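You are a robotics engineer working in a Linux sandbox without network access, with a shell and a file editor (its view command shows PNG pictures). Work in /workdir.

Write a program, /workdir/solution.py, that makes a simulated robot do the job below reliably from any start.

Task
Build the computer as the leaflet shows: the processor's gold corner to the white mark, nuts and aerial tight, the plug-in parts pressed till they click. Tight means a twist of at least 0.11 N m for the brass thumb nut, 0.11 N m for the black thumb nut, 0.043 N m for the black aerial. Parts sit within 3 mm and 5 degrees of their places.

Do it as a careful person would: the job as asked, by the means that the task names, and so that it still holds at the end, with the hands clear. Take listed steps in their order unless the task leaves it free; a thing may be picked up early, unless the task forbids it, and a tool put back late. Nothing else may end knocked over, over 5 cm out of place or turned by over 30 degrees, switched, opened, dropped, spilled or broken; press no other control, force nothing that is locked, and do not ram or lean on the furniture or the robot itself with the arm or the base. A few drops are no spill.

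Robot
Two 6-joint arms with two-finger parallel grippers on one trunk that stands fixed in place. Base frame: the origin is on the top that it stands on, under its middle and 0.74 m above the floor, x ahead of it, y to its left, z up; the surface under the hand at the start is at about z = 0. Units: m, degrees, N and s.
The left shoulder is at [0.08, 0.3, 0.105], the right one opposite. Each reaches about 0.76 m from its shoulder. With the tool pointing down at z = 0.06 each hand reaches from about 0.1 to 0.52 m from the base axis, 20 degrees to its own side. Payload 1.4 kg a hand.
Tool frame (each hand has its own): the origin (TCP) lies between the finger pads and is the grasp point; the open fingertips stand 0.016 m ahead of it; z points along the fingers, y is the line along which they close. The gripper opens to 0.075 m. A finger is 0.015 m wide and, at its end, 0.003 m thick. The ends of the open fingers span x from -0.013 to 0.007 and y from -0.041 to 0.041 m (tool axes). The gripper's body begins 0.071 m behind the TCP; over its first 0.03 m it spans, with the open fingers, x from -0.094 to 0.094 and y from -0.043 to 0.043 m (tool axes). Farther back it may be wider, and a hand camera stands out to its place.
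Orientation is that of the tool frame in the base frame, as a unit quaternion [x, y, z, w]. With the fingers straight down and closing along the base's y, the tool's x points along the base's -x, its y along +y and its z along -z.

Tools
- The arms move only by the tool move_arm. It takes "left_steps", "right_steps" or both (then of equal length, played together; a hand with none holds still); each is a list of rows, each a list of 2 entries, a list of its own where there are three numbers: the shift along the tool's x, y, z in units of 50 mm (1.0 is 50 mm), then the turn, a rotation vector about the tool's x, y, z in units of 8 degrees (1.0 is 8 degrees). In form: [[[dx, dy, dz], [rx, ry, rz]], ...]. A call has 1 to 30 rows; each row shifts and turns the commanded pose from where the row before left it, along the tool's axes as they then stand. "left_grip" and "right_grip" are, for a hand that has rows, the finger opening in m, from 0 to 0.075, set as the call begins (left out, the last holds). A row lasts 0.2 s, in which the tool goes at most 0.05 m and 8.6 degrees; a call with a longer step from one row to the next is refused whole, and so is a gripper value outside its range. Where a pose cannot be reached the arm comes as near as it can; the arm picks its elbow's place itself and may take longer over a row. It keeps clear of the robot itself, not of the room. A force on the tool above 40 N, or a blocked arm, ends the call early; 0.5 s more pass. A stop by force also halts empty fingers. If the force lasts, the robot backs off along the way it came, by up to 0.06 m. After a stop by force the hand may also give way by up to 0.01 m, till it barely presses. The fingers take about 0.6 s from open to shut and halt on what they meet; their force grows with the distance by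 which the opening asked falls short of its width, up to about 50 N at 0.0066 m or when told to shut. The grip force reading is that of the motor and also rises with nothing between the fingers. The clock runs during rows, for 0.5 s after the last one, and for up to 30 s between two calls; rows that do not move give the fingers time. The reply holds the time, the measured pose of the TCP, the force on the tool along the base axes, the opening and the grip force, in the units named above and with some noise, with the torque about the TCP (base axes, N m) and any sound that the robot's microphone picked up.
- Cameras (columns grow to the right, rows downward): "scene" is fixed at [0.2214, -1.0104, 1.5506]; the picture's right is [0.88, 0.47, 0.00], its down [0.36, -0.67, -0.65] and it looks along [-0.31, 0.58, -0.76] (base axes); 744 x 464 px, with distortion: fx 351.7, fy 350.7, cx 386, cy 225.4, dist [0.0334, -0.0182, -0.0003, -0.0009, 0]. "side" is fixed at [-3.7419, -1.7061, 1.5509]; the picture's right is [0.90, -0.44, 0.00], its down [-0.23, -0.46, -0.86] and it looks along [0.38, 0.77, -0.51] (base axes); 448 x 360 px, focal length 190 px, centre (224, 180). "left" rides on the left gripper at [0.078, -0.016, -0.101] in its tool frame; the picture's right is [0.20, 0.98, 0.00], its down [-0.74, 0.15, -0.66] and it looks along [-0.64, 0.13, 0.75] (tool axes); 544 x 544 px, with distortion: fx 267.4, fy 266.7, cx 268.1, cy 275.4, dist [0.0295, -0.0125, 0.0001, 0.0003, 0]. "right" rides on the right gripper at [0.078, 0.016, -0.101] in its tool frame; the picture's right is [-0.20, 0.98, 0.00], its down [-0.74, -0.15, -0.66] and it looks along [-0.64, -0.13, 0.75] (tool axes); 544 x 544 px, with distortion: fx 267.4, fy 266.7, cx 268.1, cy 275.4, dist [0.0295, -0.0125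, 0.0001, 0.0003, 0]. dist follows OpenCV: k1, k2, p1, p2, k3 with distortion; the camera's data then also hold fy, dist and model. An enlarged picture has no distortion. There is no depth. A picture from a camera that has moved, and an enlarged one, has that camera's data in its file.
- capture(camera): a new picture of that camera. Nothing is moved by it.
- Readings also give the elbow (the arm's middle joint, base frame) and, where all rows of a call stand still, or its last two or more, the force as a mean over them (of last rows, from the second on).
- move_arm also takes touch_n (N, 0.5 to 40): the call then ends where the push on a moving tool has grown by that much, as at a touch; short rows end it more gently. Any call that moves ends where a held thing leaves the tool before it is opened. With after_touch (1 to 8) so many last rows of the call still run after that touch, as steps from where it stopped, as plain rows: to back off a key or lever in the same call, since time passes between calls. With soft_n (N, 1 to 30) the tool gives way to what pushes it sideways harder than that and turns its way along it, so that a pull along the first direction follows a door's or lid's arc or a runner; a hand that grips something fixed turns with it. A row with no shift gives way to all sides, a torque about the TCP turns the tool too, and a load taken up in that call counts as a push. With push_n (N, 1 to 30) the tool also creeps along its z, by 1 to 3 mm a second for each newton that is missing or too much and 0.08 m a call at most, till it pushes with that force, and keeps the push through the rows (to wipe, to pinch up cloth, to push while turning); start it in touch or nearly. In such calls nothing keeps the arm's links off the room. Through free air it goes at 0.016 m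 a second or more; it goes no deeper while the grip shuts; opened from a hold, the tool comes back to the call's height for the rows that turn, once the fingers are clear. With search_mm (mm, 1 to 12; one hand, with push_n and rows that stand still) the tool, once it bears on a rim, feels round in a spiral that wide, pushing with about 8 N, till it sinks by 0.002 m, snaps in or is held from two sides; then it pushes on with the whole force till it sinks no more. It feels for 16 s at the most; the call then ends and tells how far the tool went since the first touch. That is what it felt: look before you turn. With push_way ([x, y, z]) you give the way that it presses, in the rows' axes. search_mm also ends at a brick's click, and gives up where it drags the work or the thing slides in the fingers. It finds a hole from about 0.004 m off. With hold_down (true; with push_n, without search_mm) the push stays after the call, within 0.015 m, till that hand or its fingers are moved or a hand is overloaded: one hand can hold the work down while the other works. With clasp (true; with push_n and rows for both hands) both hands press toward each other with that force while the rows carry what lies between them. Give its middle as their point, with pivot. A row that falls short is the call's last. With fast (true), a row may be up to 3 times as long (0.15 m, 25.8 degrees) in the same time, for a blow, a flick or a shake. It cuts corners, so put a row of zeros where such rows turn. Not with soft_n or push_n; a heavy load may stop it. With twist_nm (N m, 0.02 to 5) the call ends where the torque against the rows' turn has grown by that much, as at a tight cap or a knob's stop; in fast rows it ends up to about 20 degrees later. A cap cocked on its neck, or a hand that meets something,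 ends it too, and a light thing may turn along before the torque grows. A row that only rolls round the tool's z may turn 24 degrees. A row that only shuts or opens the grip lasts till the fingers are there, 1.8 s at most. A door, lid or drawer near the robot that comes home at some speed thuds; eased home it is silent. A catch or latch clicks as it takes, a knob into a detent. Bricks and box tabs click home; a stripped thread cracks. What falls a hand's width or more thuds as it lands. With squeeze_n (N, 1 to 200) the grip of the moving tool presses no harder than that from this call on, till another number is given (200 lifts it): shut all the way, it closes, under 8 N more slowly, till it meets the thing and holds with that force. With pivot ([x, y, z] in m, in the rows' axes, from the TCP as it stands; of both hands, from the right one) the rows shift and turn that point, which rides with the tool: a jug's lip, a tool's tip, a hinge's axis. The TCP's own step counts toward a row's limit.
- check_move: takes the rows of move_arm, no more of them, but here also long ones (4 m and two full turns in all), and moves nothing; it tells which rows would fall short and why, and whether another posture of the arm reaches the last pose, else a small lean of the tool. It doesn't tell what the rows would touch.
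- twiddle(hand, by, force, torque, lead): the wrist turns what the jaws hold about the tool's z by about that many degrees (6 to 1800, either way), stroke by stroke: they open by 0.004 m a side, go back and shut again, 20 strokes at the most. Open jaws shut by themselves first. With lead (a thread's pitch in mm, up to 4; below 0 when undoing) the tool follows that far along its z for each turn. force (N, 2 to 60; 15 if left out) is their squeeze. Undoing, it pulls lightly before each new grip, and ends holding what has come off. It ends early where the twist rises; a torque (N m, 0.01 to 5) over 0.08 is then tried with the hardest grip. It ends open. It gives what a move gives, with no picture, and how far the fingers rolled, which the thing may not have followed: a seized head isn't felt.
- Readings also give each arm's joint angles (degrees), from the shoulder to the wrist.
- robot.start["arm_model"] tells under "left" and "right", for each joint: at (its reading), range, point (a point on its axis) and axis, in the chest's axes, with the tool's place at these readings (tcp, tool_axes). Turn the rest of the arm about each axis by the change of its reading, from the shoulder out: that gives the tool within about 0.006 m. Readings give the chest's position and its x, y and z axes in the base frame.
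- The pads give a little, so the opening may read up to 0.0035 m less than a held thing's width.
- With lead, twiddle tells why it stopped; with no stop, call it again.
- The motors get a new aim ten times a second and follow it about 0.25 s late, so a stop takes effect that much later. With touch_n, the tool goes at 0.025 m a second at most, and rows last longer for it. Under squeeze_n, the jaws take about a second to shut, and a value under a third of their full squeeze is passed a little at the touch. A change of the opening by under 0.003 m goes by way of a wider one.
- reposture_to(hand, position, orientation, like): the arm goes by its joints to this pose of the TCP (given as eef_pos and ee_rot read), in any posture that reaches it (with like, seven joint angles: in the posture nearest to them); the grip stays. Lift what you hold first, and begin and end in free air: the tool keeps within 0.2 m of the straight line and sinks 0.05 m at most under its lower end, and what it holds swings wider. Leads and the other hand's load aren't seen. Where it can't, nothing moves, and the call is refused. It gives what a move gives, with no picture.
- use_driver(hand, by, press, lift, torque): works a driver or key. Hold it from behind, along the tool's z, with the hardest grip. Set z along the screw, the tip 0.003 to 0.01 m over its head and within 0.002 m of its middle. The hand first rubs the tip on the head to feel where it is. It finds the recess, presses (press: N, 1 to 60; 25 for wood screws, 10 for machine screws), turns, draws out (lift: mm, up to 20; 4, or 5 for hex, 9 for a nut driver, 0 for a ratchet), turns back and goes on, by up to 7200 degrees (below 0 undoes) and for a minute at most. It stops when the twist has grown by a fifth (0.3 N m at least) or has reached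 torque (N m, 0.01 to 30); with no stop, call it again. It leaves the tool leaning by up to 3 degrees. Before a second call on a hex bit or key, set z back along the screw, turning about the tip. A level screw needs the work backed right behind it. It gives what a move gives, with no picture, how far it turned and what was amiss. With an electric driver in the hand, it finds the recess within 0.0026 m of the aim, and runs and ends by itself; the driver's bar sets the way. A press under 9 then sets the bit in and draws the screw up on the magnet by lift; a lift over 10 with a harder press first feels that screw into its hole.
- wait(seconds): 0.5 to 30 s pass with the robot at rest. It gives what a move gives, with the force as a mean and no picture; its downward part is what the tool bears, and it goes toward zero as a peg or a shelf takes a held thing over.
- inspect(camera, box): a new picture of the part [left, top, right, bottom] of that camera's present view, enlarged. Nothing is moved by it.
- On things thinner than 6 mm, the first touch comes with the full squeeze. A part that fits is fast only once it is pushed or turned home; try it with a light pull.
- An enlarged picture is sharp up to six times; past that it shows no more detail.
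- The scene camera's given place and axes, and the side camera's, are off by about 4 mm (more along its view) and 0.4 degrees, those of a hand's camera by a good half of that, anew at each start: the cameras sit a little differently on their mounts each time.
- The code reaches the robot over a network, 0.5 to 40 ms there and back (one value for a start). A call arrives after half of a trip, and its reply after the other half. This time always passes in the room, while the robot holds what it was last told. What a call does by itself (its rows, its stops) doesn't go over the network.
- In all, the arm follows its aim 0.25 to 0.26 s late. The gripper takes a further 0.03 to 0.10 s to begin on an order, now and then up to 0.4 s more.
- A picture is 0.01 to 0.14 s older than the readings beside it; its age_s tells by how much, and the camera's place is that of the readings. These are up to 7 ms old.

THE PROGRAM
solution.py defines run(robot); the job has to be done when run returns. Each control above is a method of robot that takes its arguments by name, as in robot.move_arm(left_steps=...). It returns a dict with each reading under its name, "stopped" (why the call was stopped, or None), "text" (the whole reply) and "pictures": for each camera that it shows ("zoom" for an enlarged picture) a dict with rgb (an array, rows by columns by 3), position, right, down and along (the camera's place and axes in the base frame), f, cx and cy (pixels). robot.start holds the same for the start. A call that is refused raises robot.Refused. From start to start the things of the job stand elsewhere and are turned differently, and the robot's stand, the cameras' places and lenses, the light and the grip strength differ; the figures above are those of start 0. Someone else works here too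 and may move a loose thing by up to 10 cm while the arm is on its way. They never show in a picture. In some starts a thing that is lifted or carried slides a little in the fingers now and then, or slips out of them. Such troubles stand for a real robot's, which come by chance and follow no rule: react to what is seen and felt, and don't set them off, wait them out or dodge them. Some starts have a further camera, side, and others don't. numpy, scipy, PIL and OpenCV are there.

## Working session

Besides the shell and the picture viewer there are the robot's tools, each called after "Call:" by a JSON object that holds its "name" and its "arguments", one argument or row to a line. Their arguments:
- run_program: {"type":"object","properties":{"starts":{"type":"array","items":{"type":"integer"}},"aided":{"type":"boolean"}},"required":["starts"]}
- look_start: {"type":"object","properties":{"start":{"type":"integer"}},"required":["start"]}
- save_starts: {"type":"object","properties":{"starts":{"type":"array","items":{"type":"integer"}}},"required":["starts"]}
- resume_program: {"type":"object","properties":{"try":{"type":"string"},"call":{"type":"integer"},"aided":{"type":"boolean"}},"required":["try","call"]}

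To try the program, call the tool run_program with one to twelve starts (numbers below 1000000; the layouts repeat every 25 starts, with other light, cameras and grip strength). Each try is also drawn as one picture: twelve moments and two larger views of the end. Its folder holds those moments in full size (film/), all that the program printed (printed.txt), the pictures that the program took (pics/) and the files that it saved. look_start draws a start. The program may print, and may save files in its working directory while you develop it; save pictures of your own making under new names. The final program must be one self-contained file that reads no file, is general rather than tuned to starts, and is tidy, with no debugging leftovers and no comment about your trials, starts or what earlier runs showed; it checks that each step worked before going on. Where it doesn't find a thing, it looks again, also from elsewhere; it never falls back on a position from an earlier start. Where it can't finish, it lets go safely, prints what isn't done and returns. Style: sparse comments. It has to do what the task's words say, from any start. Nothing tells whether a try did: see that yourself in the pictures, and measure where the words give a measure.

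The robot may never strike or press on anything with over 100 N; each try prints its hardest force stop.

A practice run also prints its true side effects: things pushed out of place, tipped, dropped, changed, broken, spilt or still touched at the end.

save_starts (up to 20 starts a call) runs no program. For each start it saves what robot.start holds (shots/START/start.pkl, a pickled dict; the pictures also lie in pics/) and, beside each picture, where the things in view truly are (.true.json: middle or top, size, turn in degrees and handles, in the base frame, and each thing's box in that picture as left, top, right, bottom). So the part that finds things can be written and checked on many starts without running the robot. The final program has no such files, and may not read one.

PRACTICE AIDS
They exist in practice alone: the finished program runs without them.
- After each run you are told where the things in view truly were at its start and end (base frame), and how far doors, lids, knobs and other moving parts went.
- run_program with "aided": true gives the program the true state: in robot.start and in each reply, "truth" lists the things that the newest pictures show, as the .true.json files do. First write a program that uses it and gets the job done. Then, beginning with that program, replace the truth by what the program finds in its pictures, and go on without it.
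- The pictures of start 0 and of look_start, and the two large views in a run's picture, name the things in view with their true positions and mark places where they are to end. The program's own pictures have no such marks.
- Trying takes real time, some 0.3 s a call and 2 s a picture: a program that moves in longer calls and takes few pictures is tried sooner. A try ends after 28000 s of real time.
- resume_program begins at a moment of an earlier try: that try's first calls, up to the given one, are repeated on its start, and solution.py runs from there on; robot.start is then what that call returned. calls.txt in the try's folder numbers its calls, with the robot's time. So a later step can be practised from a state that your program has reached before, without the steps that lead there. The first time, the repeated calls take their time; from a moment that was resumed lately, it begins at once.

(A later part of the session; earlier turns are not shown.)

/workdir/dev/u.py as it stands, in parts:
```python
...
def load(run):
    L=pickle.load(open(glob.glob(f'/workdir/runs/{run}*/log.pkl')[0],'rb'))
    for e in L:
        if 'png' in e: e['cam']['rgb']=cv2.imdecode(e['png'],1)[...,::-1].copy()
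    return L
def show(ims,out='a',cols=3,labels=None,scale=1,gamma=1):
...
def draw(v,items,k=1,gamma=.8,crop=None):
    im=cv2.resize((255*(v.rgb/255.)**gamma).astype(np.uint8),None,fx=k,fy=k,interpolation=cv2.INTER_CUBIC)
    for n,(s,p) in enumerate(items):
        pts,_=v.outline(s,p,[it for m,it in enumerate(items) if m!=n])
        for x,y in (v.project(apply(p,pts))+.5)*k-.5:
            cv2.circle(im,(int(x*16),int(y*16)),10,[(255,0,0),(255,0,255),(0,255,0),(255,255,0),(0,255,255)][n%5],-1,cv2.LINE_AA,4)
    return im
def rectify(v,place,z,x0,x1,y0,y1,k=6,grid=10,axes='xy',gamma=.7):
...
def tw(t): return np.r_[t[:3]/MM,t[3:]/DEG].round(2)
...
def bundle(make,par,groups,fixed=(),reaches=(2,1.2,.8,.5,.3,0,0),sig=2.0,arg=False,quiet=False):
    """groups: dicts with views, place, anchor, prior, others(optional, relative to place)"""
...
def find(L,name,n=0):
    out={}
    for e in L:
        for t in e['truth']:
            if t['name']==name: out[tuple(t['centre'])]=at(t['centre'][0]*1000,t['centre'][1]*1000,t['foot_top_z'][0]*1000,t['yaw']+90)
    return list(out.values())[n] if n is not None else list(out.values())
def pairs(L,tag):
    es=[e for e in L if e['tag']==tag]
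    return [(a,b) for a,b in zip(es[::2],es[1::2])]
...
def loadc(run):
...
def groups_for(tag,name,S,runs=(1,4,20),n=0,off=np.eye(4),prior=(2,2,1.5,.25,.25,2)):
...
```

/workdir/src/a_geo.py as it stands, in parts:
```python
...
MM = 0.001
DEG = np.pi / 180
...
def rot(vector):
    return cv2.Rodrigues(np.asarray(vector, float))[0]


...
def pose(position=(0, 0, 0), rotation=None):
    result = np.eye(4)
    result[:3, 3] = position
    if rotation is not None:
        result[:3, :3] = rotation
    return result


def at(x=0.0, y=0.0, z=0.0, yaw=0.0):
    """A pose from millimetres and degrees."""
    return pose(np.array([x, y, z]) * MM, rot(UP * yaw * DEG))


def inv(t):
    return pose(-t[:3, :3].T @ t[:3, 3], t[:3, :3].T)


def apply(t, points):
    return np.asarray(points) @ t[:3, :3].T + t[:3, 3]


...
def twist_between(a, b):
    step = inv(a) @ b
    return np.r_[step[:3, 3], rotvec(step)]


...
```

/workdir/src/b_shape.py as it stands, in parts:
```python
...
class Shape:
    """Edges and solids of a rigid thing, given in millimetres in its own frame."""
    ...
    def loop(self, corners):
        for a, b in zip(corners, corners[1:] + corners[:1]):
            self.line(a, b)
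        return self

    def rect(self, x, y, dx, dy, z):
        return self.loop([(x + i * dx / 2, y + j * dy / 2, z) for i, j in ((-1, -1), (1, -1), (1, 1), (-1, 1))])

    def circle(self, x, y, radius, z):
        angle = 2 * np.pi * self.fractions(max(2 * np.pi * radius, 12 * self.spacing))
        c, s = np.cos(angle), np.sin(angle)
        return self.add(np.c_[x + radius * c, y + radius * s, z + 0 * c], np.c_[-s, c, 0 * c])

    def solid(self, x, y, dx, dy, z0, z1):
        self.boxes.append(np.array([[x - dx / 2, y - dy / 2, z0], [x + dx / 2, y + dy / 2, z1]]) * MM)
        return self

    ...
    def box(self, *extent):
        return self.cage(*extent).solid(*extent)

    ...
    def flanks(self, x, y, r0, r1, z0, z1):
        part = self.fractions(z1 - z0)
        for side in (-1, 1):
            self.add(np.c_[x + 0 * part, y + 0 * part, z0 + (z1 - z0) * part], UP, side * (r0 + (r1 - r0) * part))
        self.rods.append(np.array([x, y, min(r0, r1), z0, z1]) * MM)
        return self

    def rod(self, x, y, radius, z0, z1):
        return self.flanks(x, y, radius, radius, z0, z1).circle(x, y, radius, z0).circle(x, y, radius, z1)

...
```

View /workdir/tmp/a.png

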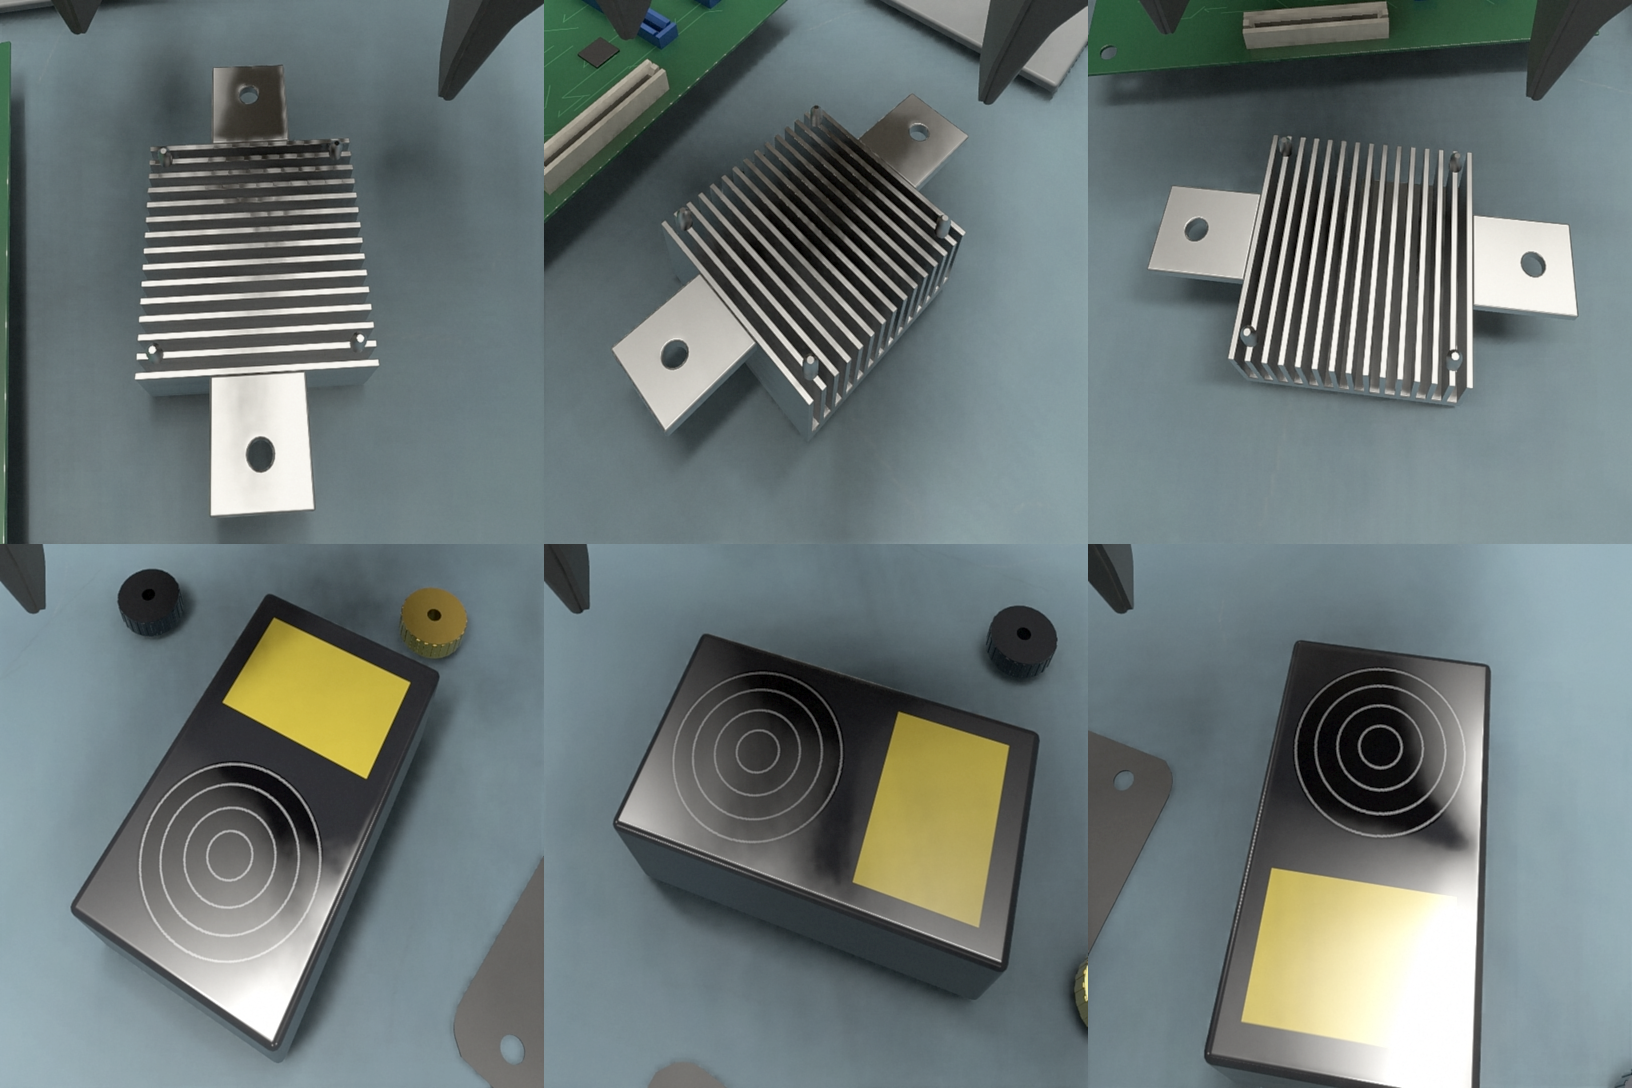

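```bash
cd /workdir && cat > dev/g_parts.py <<'E'
from u import *
def P(p): return type('P',(),p)
def cpu(p):
    g=P(p); s=Shape(1)
    s.rect(0,0,38,38,g.s).solid(0,0,38,38,0,g.s).rect(0,0,g.w,g.w,4).solid(0,0,g.w,g.w,0,4)
    s.loop([(-g.c,g.c,4),(-g.c+g.l,g.c,4),(-g.c,g.c-g.l,4)])
    s.rect(0,0,56,56,g.pz).rect(0,0,56,56,-16).solid(0,0,56,56,-16,g.pz)
    return s
def fan(p):
    g=P(p); s=Shape(1.5)
    s.box(0,0,g.w,g.w,0,15).circle(0,0,g.R,15).circle(0,0,g.hub,15.01)
    for x in (-1,1):
        for y in (-1,1): s.circle(x*g.h,y*g.h,g.r,15)
    return s
def sink(p):
    g=P(p); s=Shape(1.5)
    s.box(0,0,g.w,g.l,0,g.h)
    for x in (-1,1):
        s.box(x*(53+g.w/2)/2,0,53-g.w/2,g.e,g.e0,g.e1).circle(x*g.hx,0,g.hr,g.e1)
        for y in (-1,1): s.flanks(x*g.px,y*g.px,g.pr,g.pr,32,37)
    return s
def psu(p):
    g=P(p); s=Shape(2)
    s.box(0,0,g.w,g.l,0,g.h).rect(g.lx,0,g.lw,g.ll,45)
    for k in (-.3,.3): s.circle(g.cx,0,g.R+k,45)
    return s
def nut(p):
    g=P(p); s=Shape(.7)
    s.rod(0,0,g.r,g.z0,15).circle(0,0,g.h,15)
    return s
if __name__=='__main__':
  ims=[]
  for tag,make,par in (('processor',cpu,dict(s=1.5,w=36,c=17.5,l=14,pz=-8)),('cooling fan',fan,dict(w=56,R=26.5,hub=11,h=24,r=2.3)),('heat sink',sink,dict(w=56,l=56,h=30,e=20,e0=29,e1=31,hx=43,hr=3,px=24,pr=1.7)),('power supply',psu,dict(w=94.5,l=54.5,h=44.5,lx=-27,lw=29,ll=44,cx=19,R=23)),('brass thumb nut',nut,dict(r=10,z0=0,h=2.1)),('black thumb nut',nut,dict(r=10,z0=0,h=2.1))):
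    G=groups_for(tag,tag,make(par)); print(tag); bundle(make,par,G,reaches=(3,2,1.2,.8,.5,.3,0,0)); print(np.mean([tw(twist_between(g['anchor'],g['place'])) for g in G],0),np.std([tw(twist_between(g['anchor'],g['place'])) for g in G],0))
    ims.append(draw(G[1]['views'][0],[(make(par),G[1]['place'])])[::-1,::-1])
  show(ims)
E
cd dev; python g_parts.py
```

```text
processor
s=0.87, w=35.16, c=17.59, l=15.17, pz=-11.76
share [0.93 0.93 1.   0.95 0.97 0.97 0.97 1.   1.   0.91 0.88 0.98 0.98 0.98 0.99 0.96 0.87] rms 0.5
[ 0.761 -0.059 -0.209 -0.17   0.088  0.028] [0.832 0.749 0.386 0.207 0.263 0.197]
cooling fan
w=55.71, R=26.02, hub=10.41, h=23.35, r=2.21
share [0.95 0.91 0.89 0.89 0.96 0.95 0.91 0.95 0.93 0.96 1.   0.97 0.96 0.94 0.95] rms 0.41
[-0.328  0.182 -0.119 -0.117  0.035  0.372] [1.063 1.056 0.414 0.326 0.146 0.252]
heat sink
w=55.62, l=56.80, h=28.75, e=21.61, e0=28.69, e1=28.69, hx=43.00(±2.0), hr=3.00(±2.0), px=24.03, pr=1.35
share [0.87 0.85 0.89 0.87 0.83 0.84 0.86 0.85 0.84 0.83 0.86 0.82 0.9  0.82 0.86] rms 0.39
[ 0.53  -0.639 -0.889 -0.089 -0.075 -0.04 ] [0.836 0.558 0.741 0.218 0.316 0.227]
power supply
w=91.86(±0.2), l=51.86, h=46.79(±0.3), lx=-27.00(±2.0), lw=29.00(±2.0), ll=44.00(±2.0), cx=19.00(±2.0), R=23.00(±2.0)
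share [0.92 0.9  0.93 0.93 0.79 0.94 0.77 0.93 0.85] rms 0.5
[-1.24   0.352 -0.324  0.016  0.007  0.281] [0.804 1.97  1.875 0.635 0.579 0.293]
brass thumb nut
r=10.49, z0=4.63, h=2.29
share [0.92 0.92 0.91 0.92 0.95 0.94 0.97 0.88 0.91] rms 0.51
[-0.436 -0.204 -0.171  0.004  0.097  0.   ] [0.624 1.089 0.577 0.057 0.101 0.   ]
black thumb nut
r=10.68, z0=5.99, h=2.31
share [0.93 0.89 0.87 0.93 0.87 0.8  0.86 0.89 0.76] rms 0.63
[-0.004 -0.441 -0.083 -0.003  0.053  0.   ] [0.421 0.933 0.579 0.07  0.055 0.   ]
```

View /workdir/tmp/a.png

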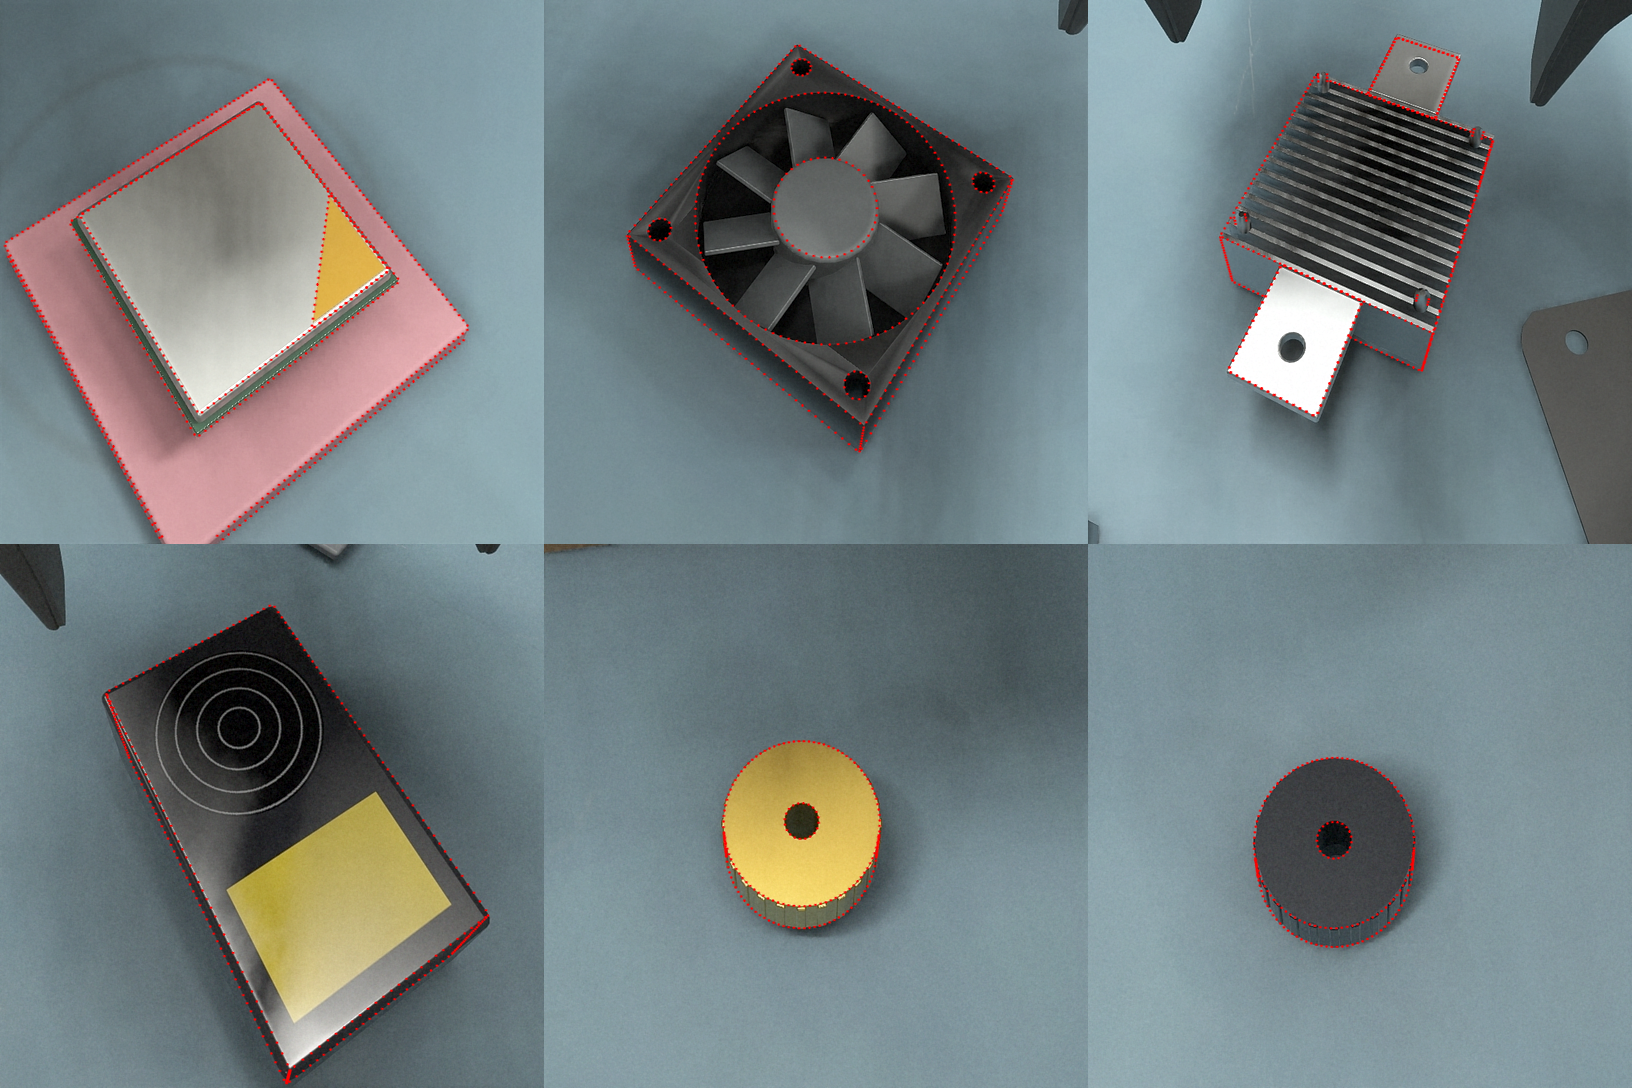

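```bash
cd /workdir && ./py <<'E'
from g_parts import *
def sink(p):
    g=P(p); s=Shape(1.5)
    s.box(0,0,g.w,g.l,0,g.h)
    for x in (-1,1):
        s.box(x*(g.tip+g.w/2)/2,0,g.tip-g.w/2,g.e,g.e1-g.et,g.e1).circle(x*g.hx,0,g.hr,g.e1)
        for y in (-1,1): s.flanks(x*g.px,y*g.px,g.pr,g.pr,32,37)
    return s
ims=[]
for tag,make,par,fx in (('heat sink',sink,dict(w=56,l=56,h=31,e=22,et=2,e1=31,hx=43,hr=2.7,px=23.4,pr=1.5,tip=53),['et','hx']),('power supply',psu,dict(w=94.5,l=54.5,h=44.5,lx=-27,lw=29,ll=44,cx=19,R=23),['h'])):
    G=groups_for(tag,tag,make(par),prior=(1.5,1.5,.7,.25,.25,1)); print(tag); bundle(make,par,G,reaches=(3,2,1.2,.8,.5,.3,0,0),fixed=fx); print(np.mean([tw(twist_between(g['anchor'],g['place'])) for g in G],0),np.std([tw(twist_between(g['anchor'],g['place'])) for g in G],0))
    ims+=[draw(G[i]['views'][0],[(make(par),G[i]['place'])])[::-1,::-1] for i in ((1,3) if tag[0]=='h' else (1,))]
L=loadc('008_start20'); ps=pairs(L,'stand'); print(len(ps)); ims+=[b['v'].rgb[::-1,::-1] for a,b in ps[:6:2]]
show(ims)
E
```

```text
heat sink
w=55.24, l=56.56, h=28.86, e=21.41, e1=28.93, hr=3.07, px=23.87, pr=1.41, tip=52.64
share [0.88 0.84 0.86 0.78 0.82 0.83 0.86 0.86 0.76 0.81 0.84 0.77 0.85 0.78 0.85] rms 0.46
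[ 0.443 -0.551 -0.233 -0.094 -0.015 -0.043] [0.947 0.486 0.405 0.21  0.254 0.224]
power supply
w=92.53, l=52.92, lx=-25.49, lw=28.19, ll=41.46, cx=19.56, R=20.95
share [0.97 0.77 0.78 0.96 0.8  0.87 0.84 0.95 0.8 ] rms 0.51
[-1.05   0.302  0.063 -0.166  0.128  0.269] [0.642 1.561 1.727 0.562 0.676 0.332]
6
```

View /workdir/tmp/a.png

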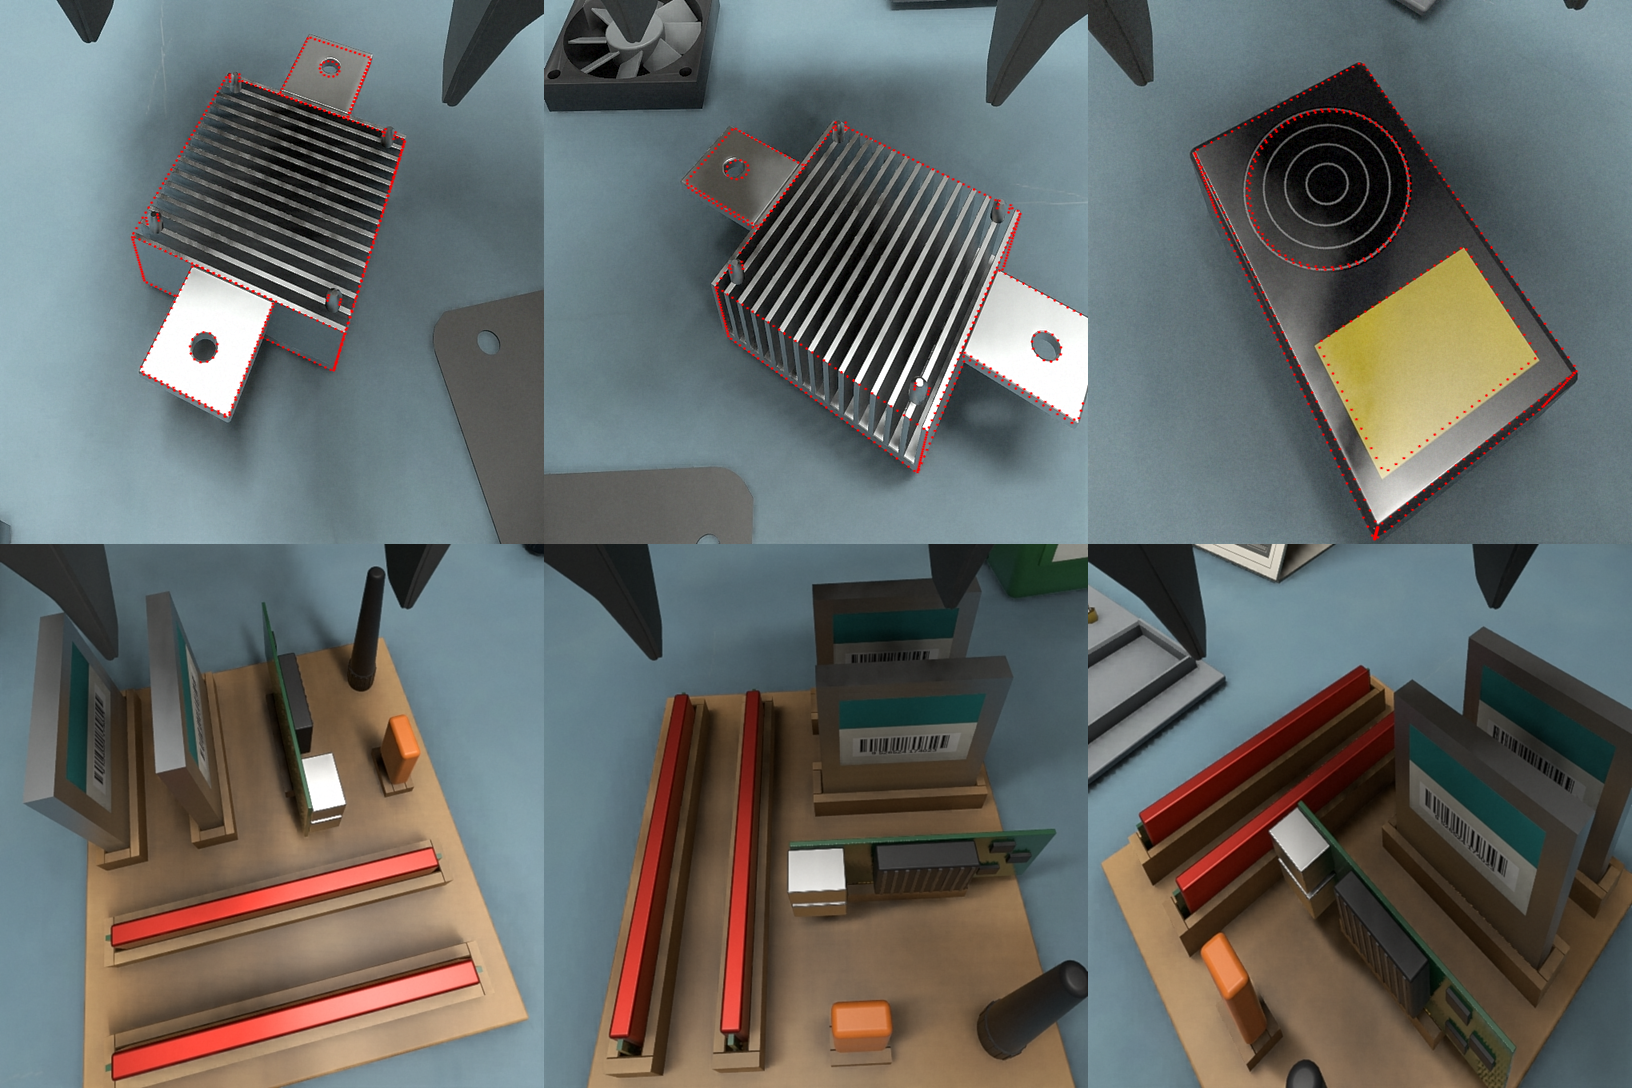

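```bash
cd /workdir && ./py <<'E'
ims=[]
L=loadc('008_start4'); P=find(L,'heat sink'); ps=pairs(L,'heat sink')
for i in (0,2,4): ims.append(rectify(ps[i][1]['v'],P,31,-58,58,-35,35,k=7)); print((inv(P)@ps[i][1]['v'].camera)[:3,3]/MM)
P=find(L,'power supply'); ps=pairs(L,'power supply')
for i in (0,1,2): ims.append(rectify(ps[i][1]['v'],P,45,-58,58,-35,35,k=7)); print((inv(P)@ps[i][1]['v'].camera)[:3,3]/MM)
show([ims[i] for i in (0,3,1,4,2,5)],cols=2)
E
```

```text
[ 42.358 -24.123 194.471]
[ 32.728  51.795 195.047]
[-41.289  24.136 205.556]
[ -1.664  64.337 233.998]
[-62.354  13.921 236.243]
[-20.891 -55.849 237.507]
```

View /workdir/tmp/a.png

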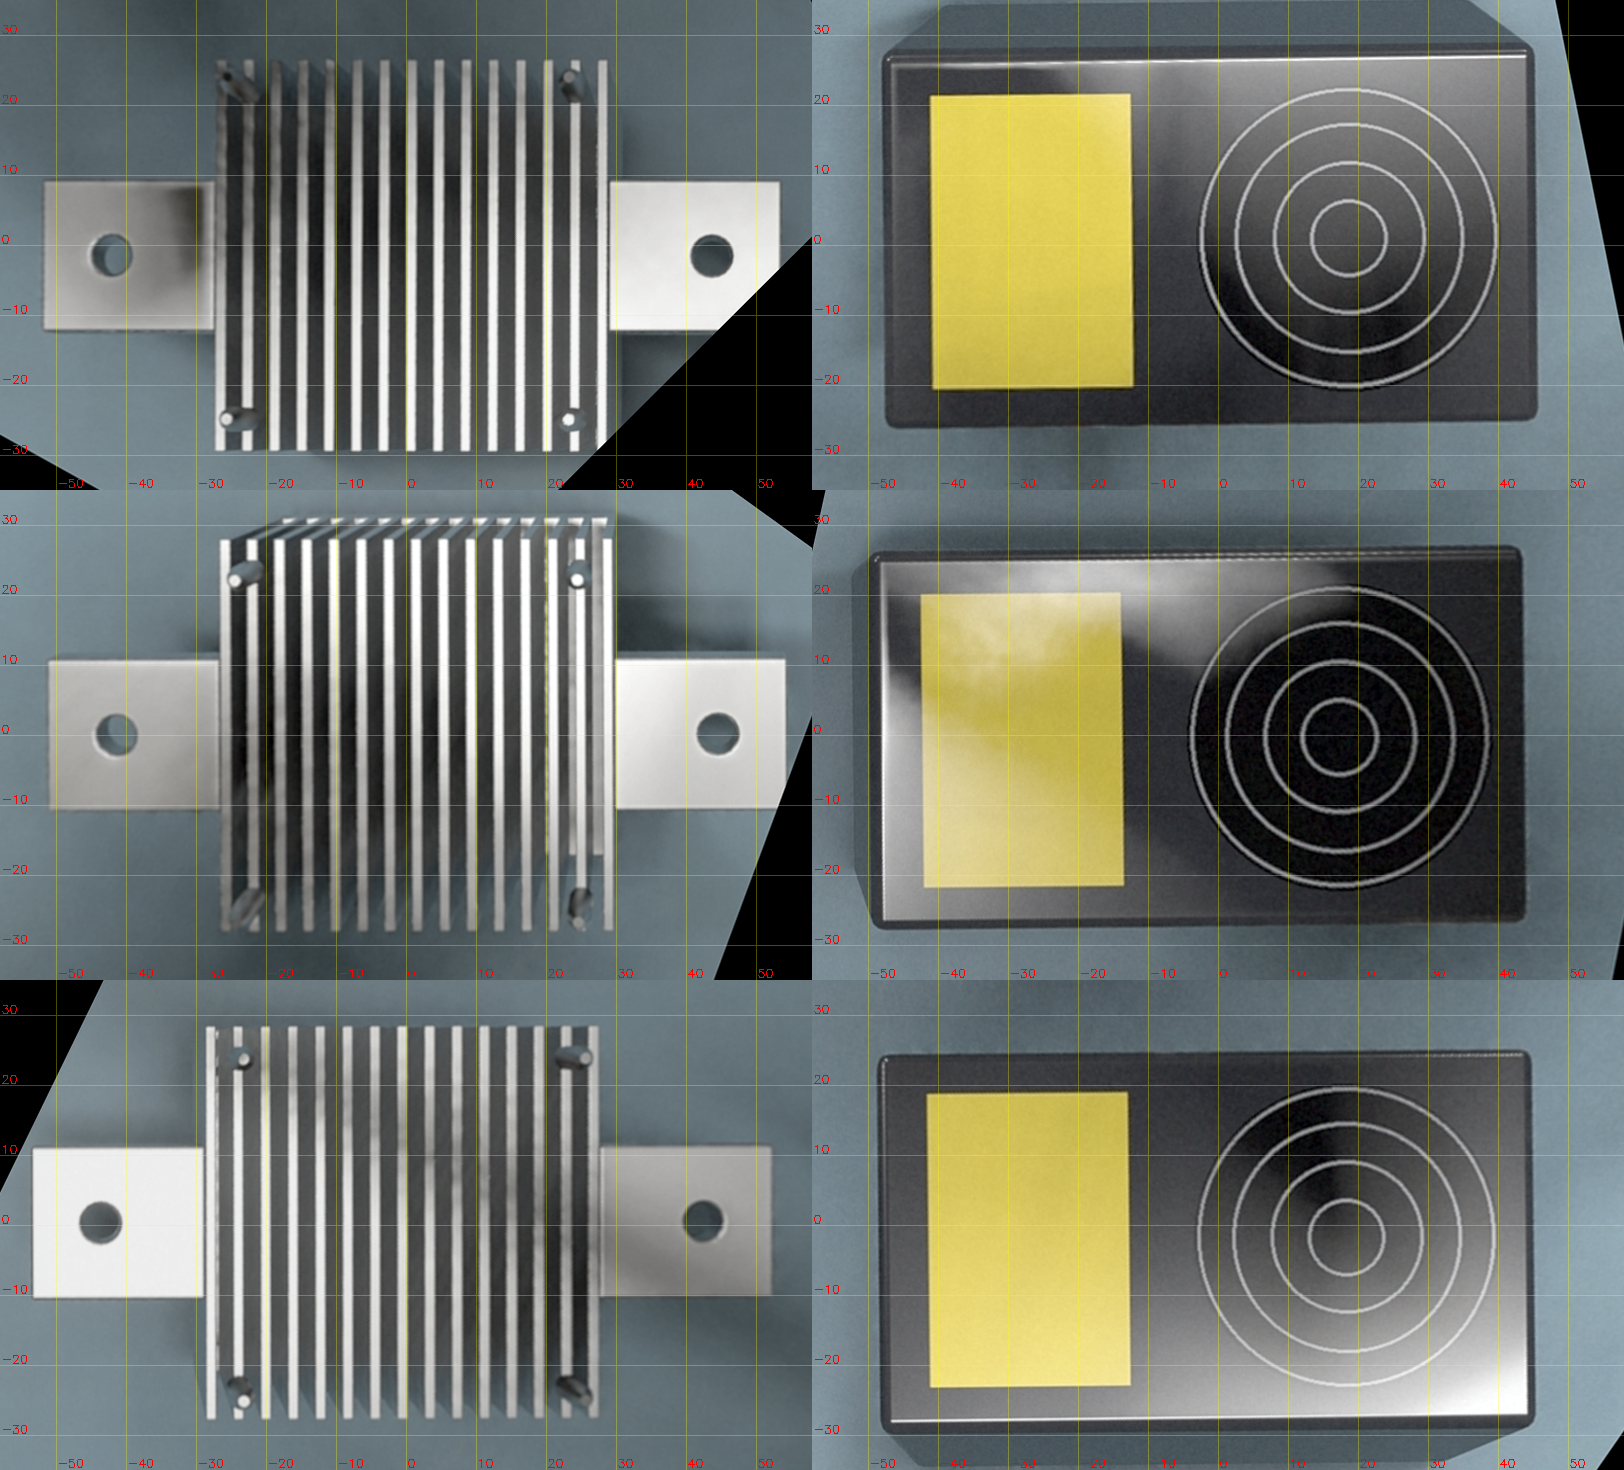

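```bash
cd /workdir && ./py <<'E'
from g_parts import *
def sink(p):
    g=P(p); s=Shape(1.5)
    s.box(0,0,g.w,g.l,0,g.h)
    for x in (-1,1):
        s.rect(x*(g.tip+28.2)/2,0,g.tip-28.2,g.e,g.e1).solid(x*(g.tip+28.2)/2,0,g.tip-28.2,g.e,g.e1-2,g.e1).circle(x*g.hx,0,g.hr,g.e1)
        for y in (-1,1): s.flanks(x*g.px,y*g.px,g.pr,g.pr,32,37)
    return s
for tag,make,par,fx in (('heat sink',sink,dict(w=56,l=56,h=30.5,e=21,e1=30.5,hx=43,hr=3,px=23.4,pr=1.6,tip=52.7),['hx']),('power supply',psu,dict(w=94.5,l=54.5,h=44.5,lx=-25.9,lw=29,ll=42.4,cx=20.2,R=21.5),['h','w','l'])):
    G=groups_for(tag,tag,make(par),prior=(2,2,1 if tag[0]=='h' else 3,.4,.4,1)); print(tag); bundle(make,par,G,reaches=(1,.8,.5,.3,0,0),fixed=fx,sig=1); print(np.mean([tw(twist_between(g['anchor'],g['place'])) for g in G],0),np.std([tw(twist_between(g['anchor'],g['place'])) for g in G],0))
import json
D={}
for s in range(25):
    T={}
    for f in glob.glob(f'/workdir/shots/{s}/pics/*.true.json'):
        for t in json.load(open(f))['things']: T[t['name'],tuple(t['centre'])]=t
    st=[t for t in T.values() if t['name']=='parts stand']
    if not st: continue
    S=at(st[0]['centre'][0]*1000,st[0]['centre'][1]*1000,0,st[0]['yaw']+90)
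    for t in T.values():
        if t['name'] in ('memory stick','disk drive','network card','orange boot stick','black aerial'):
            p=apply(inv(S),t['centre'])/MM; D.setdefault((t['name'],p[1]>48 or p[0]>45),[]).append([*p,t['tilt'],t['yaw']-st[0]['yaw']])
for k,v in D.items(): print(k,np.mean(v,0).round(1),np.std(v,0).round(1))
L=loadc('008_start20'); P=find(L,'parts stand'); ps=pairs(L,'stand'); ims=[]
for a,b in ps: print((inv(P)@b['v'].camera)[:3,3]/MM)
ims=[rectify(ps[i][1]['v'],P,20,-90,90,-90,90,k=4.4) for i in (0,2)]
show(ims,cols=2)
E
ls runs/009_start1/pics | grep png | tr '\n' ' '
```

```text
heat sink
w=56.18, l=55.98, h=29.29, e=21.32, e1=29.26, hr=2.95, px=23.53, pr=1.71, tip=52.91
share [0.92 0.86 0.91 0.86 0.89 0.9  0.86 0.9  0.86 0.85 0.88 0.84 0.87 0.84 0.9 ] rms 0.44
[ 0.403 -0.413  0.767 -0.271 -0.012 -0.027] [0.743 0.454 0.449 0.387 0.281 0.239]
power supply
lx=-26.05, lw=29.01, ll=42.51, cx=20.06, R=21.43
share [0.93 0.84 0.81 0.92 0.79 0.87 0.83 0.93 0.8 ] rms 0.5
[-0.857 -0.232 -3.952  0.009  0.091  0.288] [0.732 1.088 1.423 1.207 0.579 0.388]
('memory stick', np.True_) [-0.1 65.9 25.   0.   0. ] [0.6 0.4 0.  0.  0. ]
('disk drive', np.True_) [ 66.  -37.9  58.    0.    0. ] [0.4 0.5 0.  0.  0. ]
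('memory stick', np.False_) [-0.1 29.9 25.   0.   0. ] [0.4 0.4 0.  0.  0. ]
('disk drive', np.False_) [ 24.1 -37.9  58.    0.    0. ] [0.5 0.4 0.  0.  0. ]
('network card', np.False_) [-23.7 -37.   39.    3.    0. ] [0.5 0.4 0.  0.  0. ]
('orange boot stick', np.False_) [-63.9 -12.1  34.    0.    0. ] [0.4 0.5 0.  0.  0. ]
('black aerial', np.False_) [-63.9 -62.1  58.    0.    0. ] [0.4 0.5 0.  0.  0. ]
[ -7.833  55.781 279.696]
[-87.76   82.822 253.257]
[-87.159  -6.449 267.39 ]
[-184.21   -24.05   198.281]
[-70.909 -98.129 248.866]
[ -4.825 -63.725 269.46 ]
000_left.png 000_right.png 000_scene.png 000_side.png 006_left.png 007_zoom.png 010_zoom.png 014_zoom.png 018_zoom.png 021_zoom.png 025_zoom.png 030_zoom.png 034_zoom.png 042_right.png 045_right.png 048_right.png 
```

View /workdir/tmp/a.png

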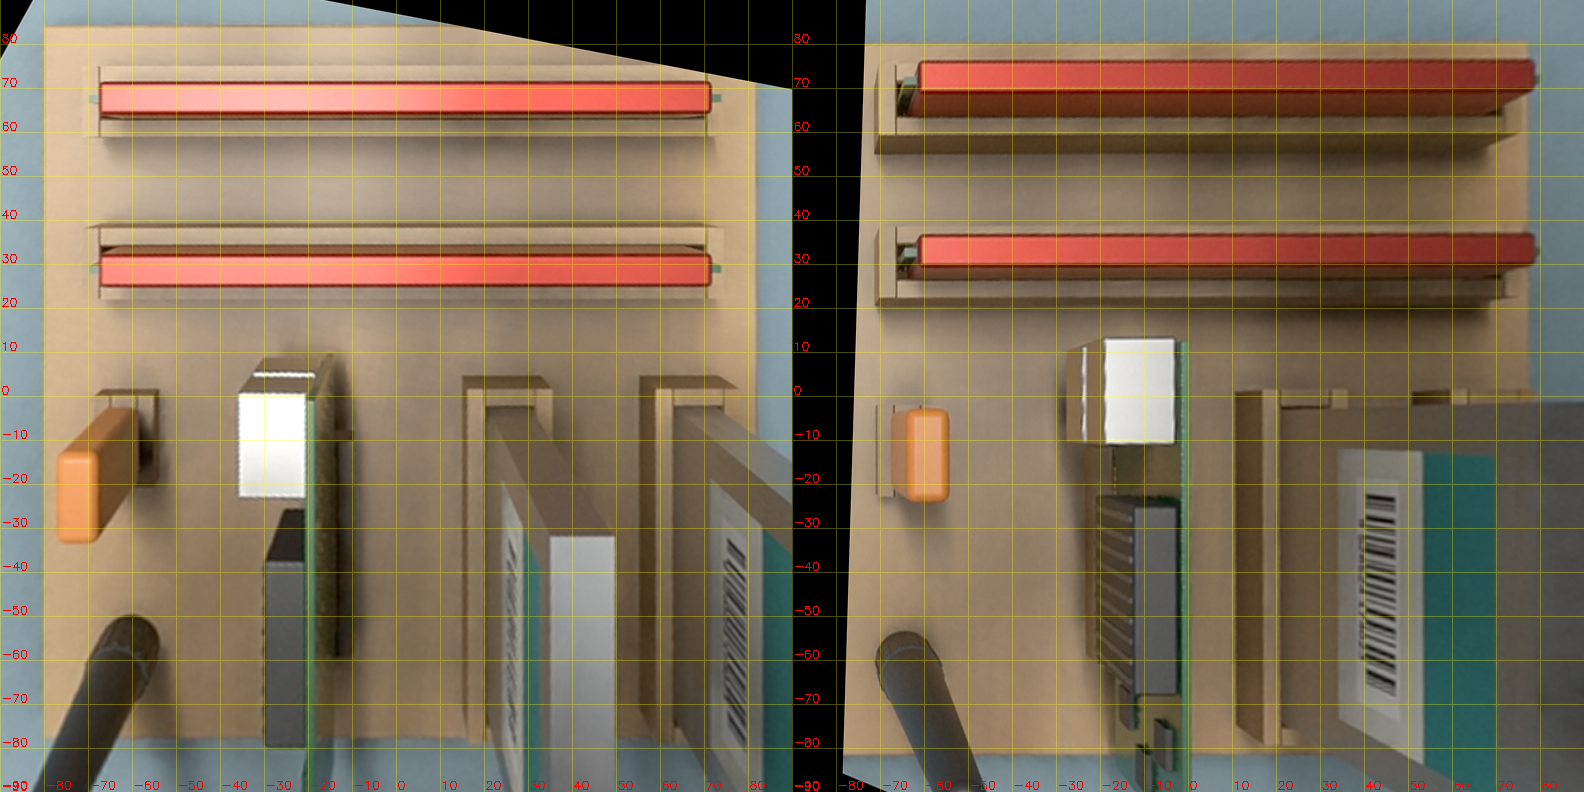

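```bash
cd /workdir && ./py <<'E'
ims=[]
L=loadc('008_start20'); P=find(L,'parts stand'); ps=pairs(L,'stand'); v=ps[3][1]['v']
ims.append(cv2.resize((255*(v.rgb[::-1,::-1]/255)**.7).astype(np.uint8),None,fx=1.45,fy=1.45,interpolation=cv2.INTER_CUBIC))
ims.append(rectify(v,P@at(-18,0,8)@pose(rotation=rot([0,-3*DEG,0])),-.8,-100,30,-20,110,k=6,axes='yz'))
ims.append(rectify(v,P,19,-100,30,-10,120,k=6,axes='yz'))
ims.append(rectify(v,P,-64,-100,30,-10,120,k=6,axes='yz'))
show(ims,cols=2)
E
```

```text
(no output)
```

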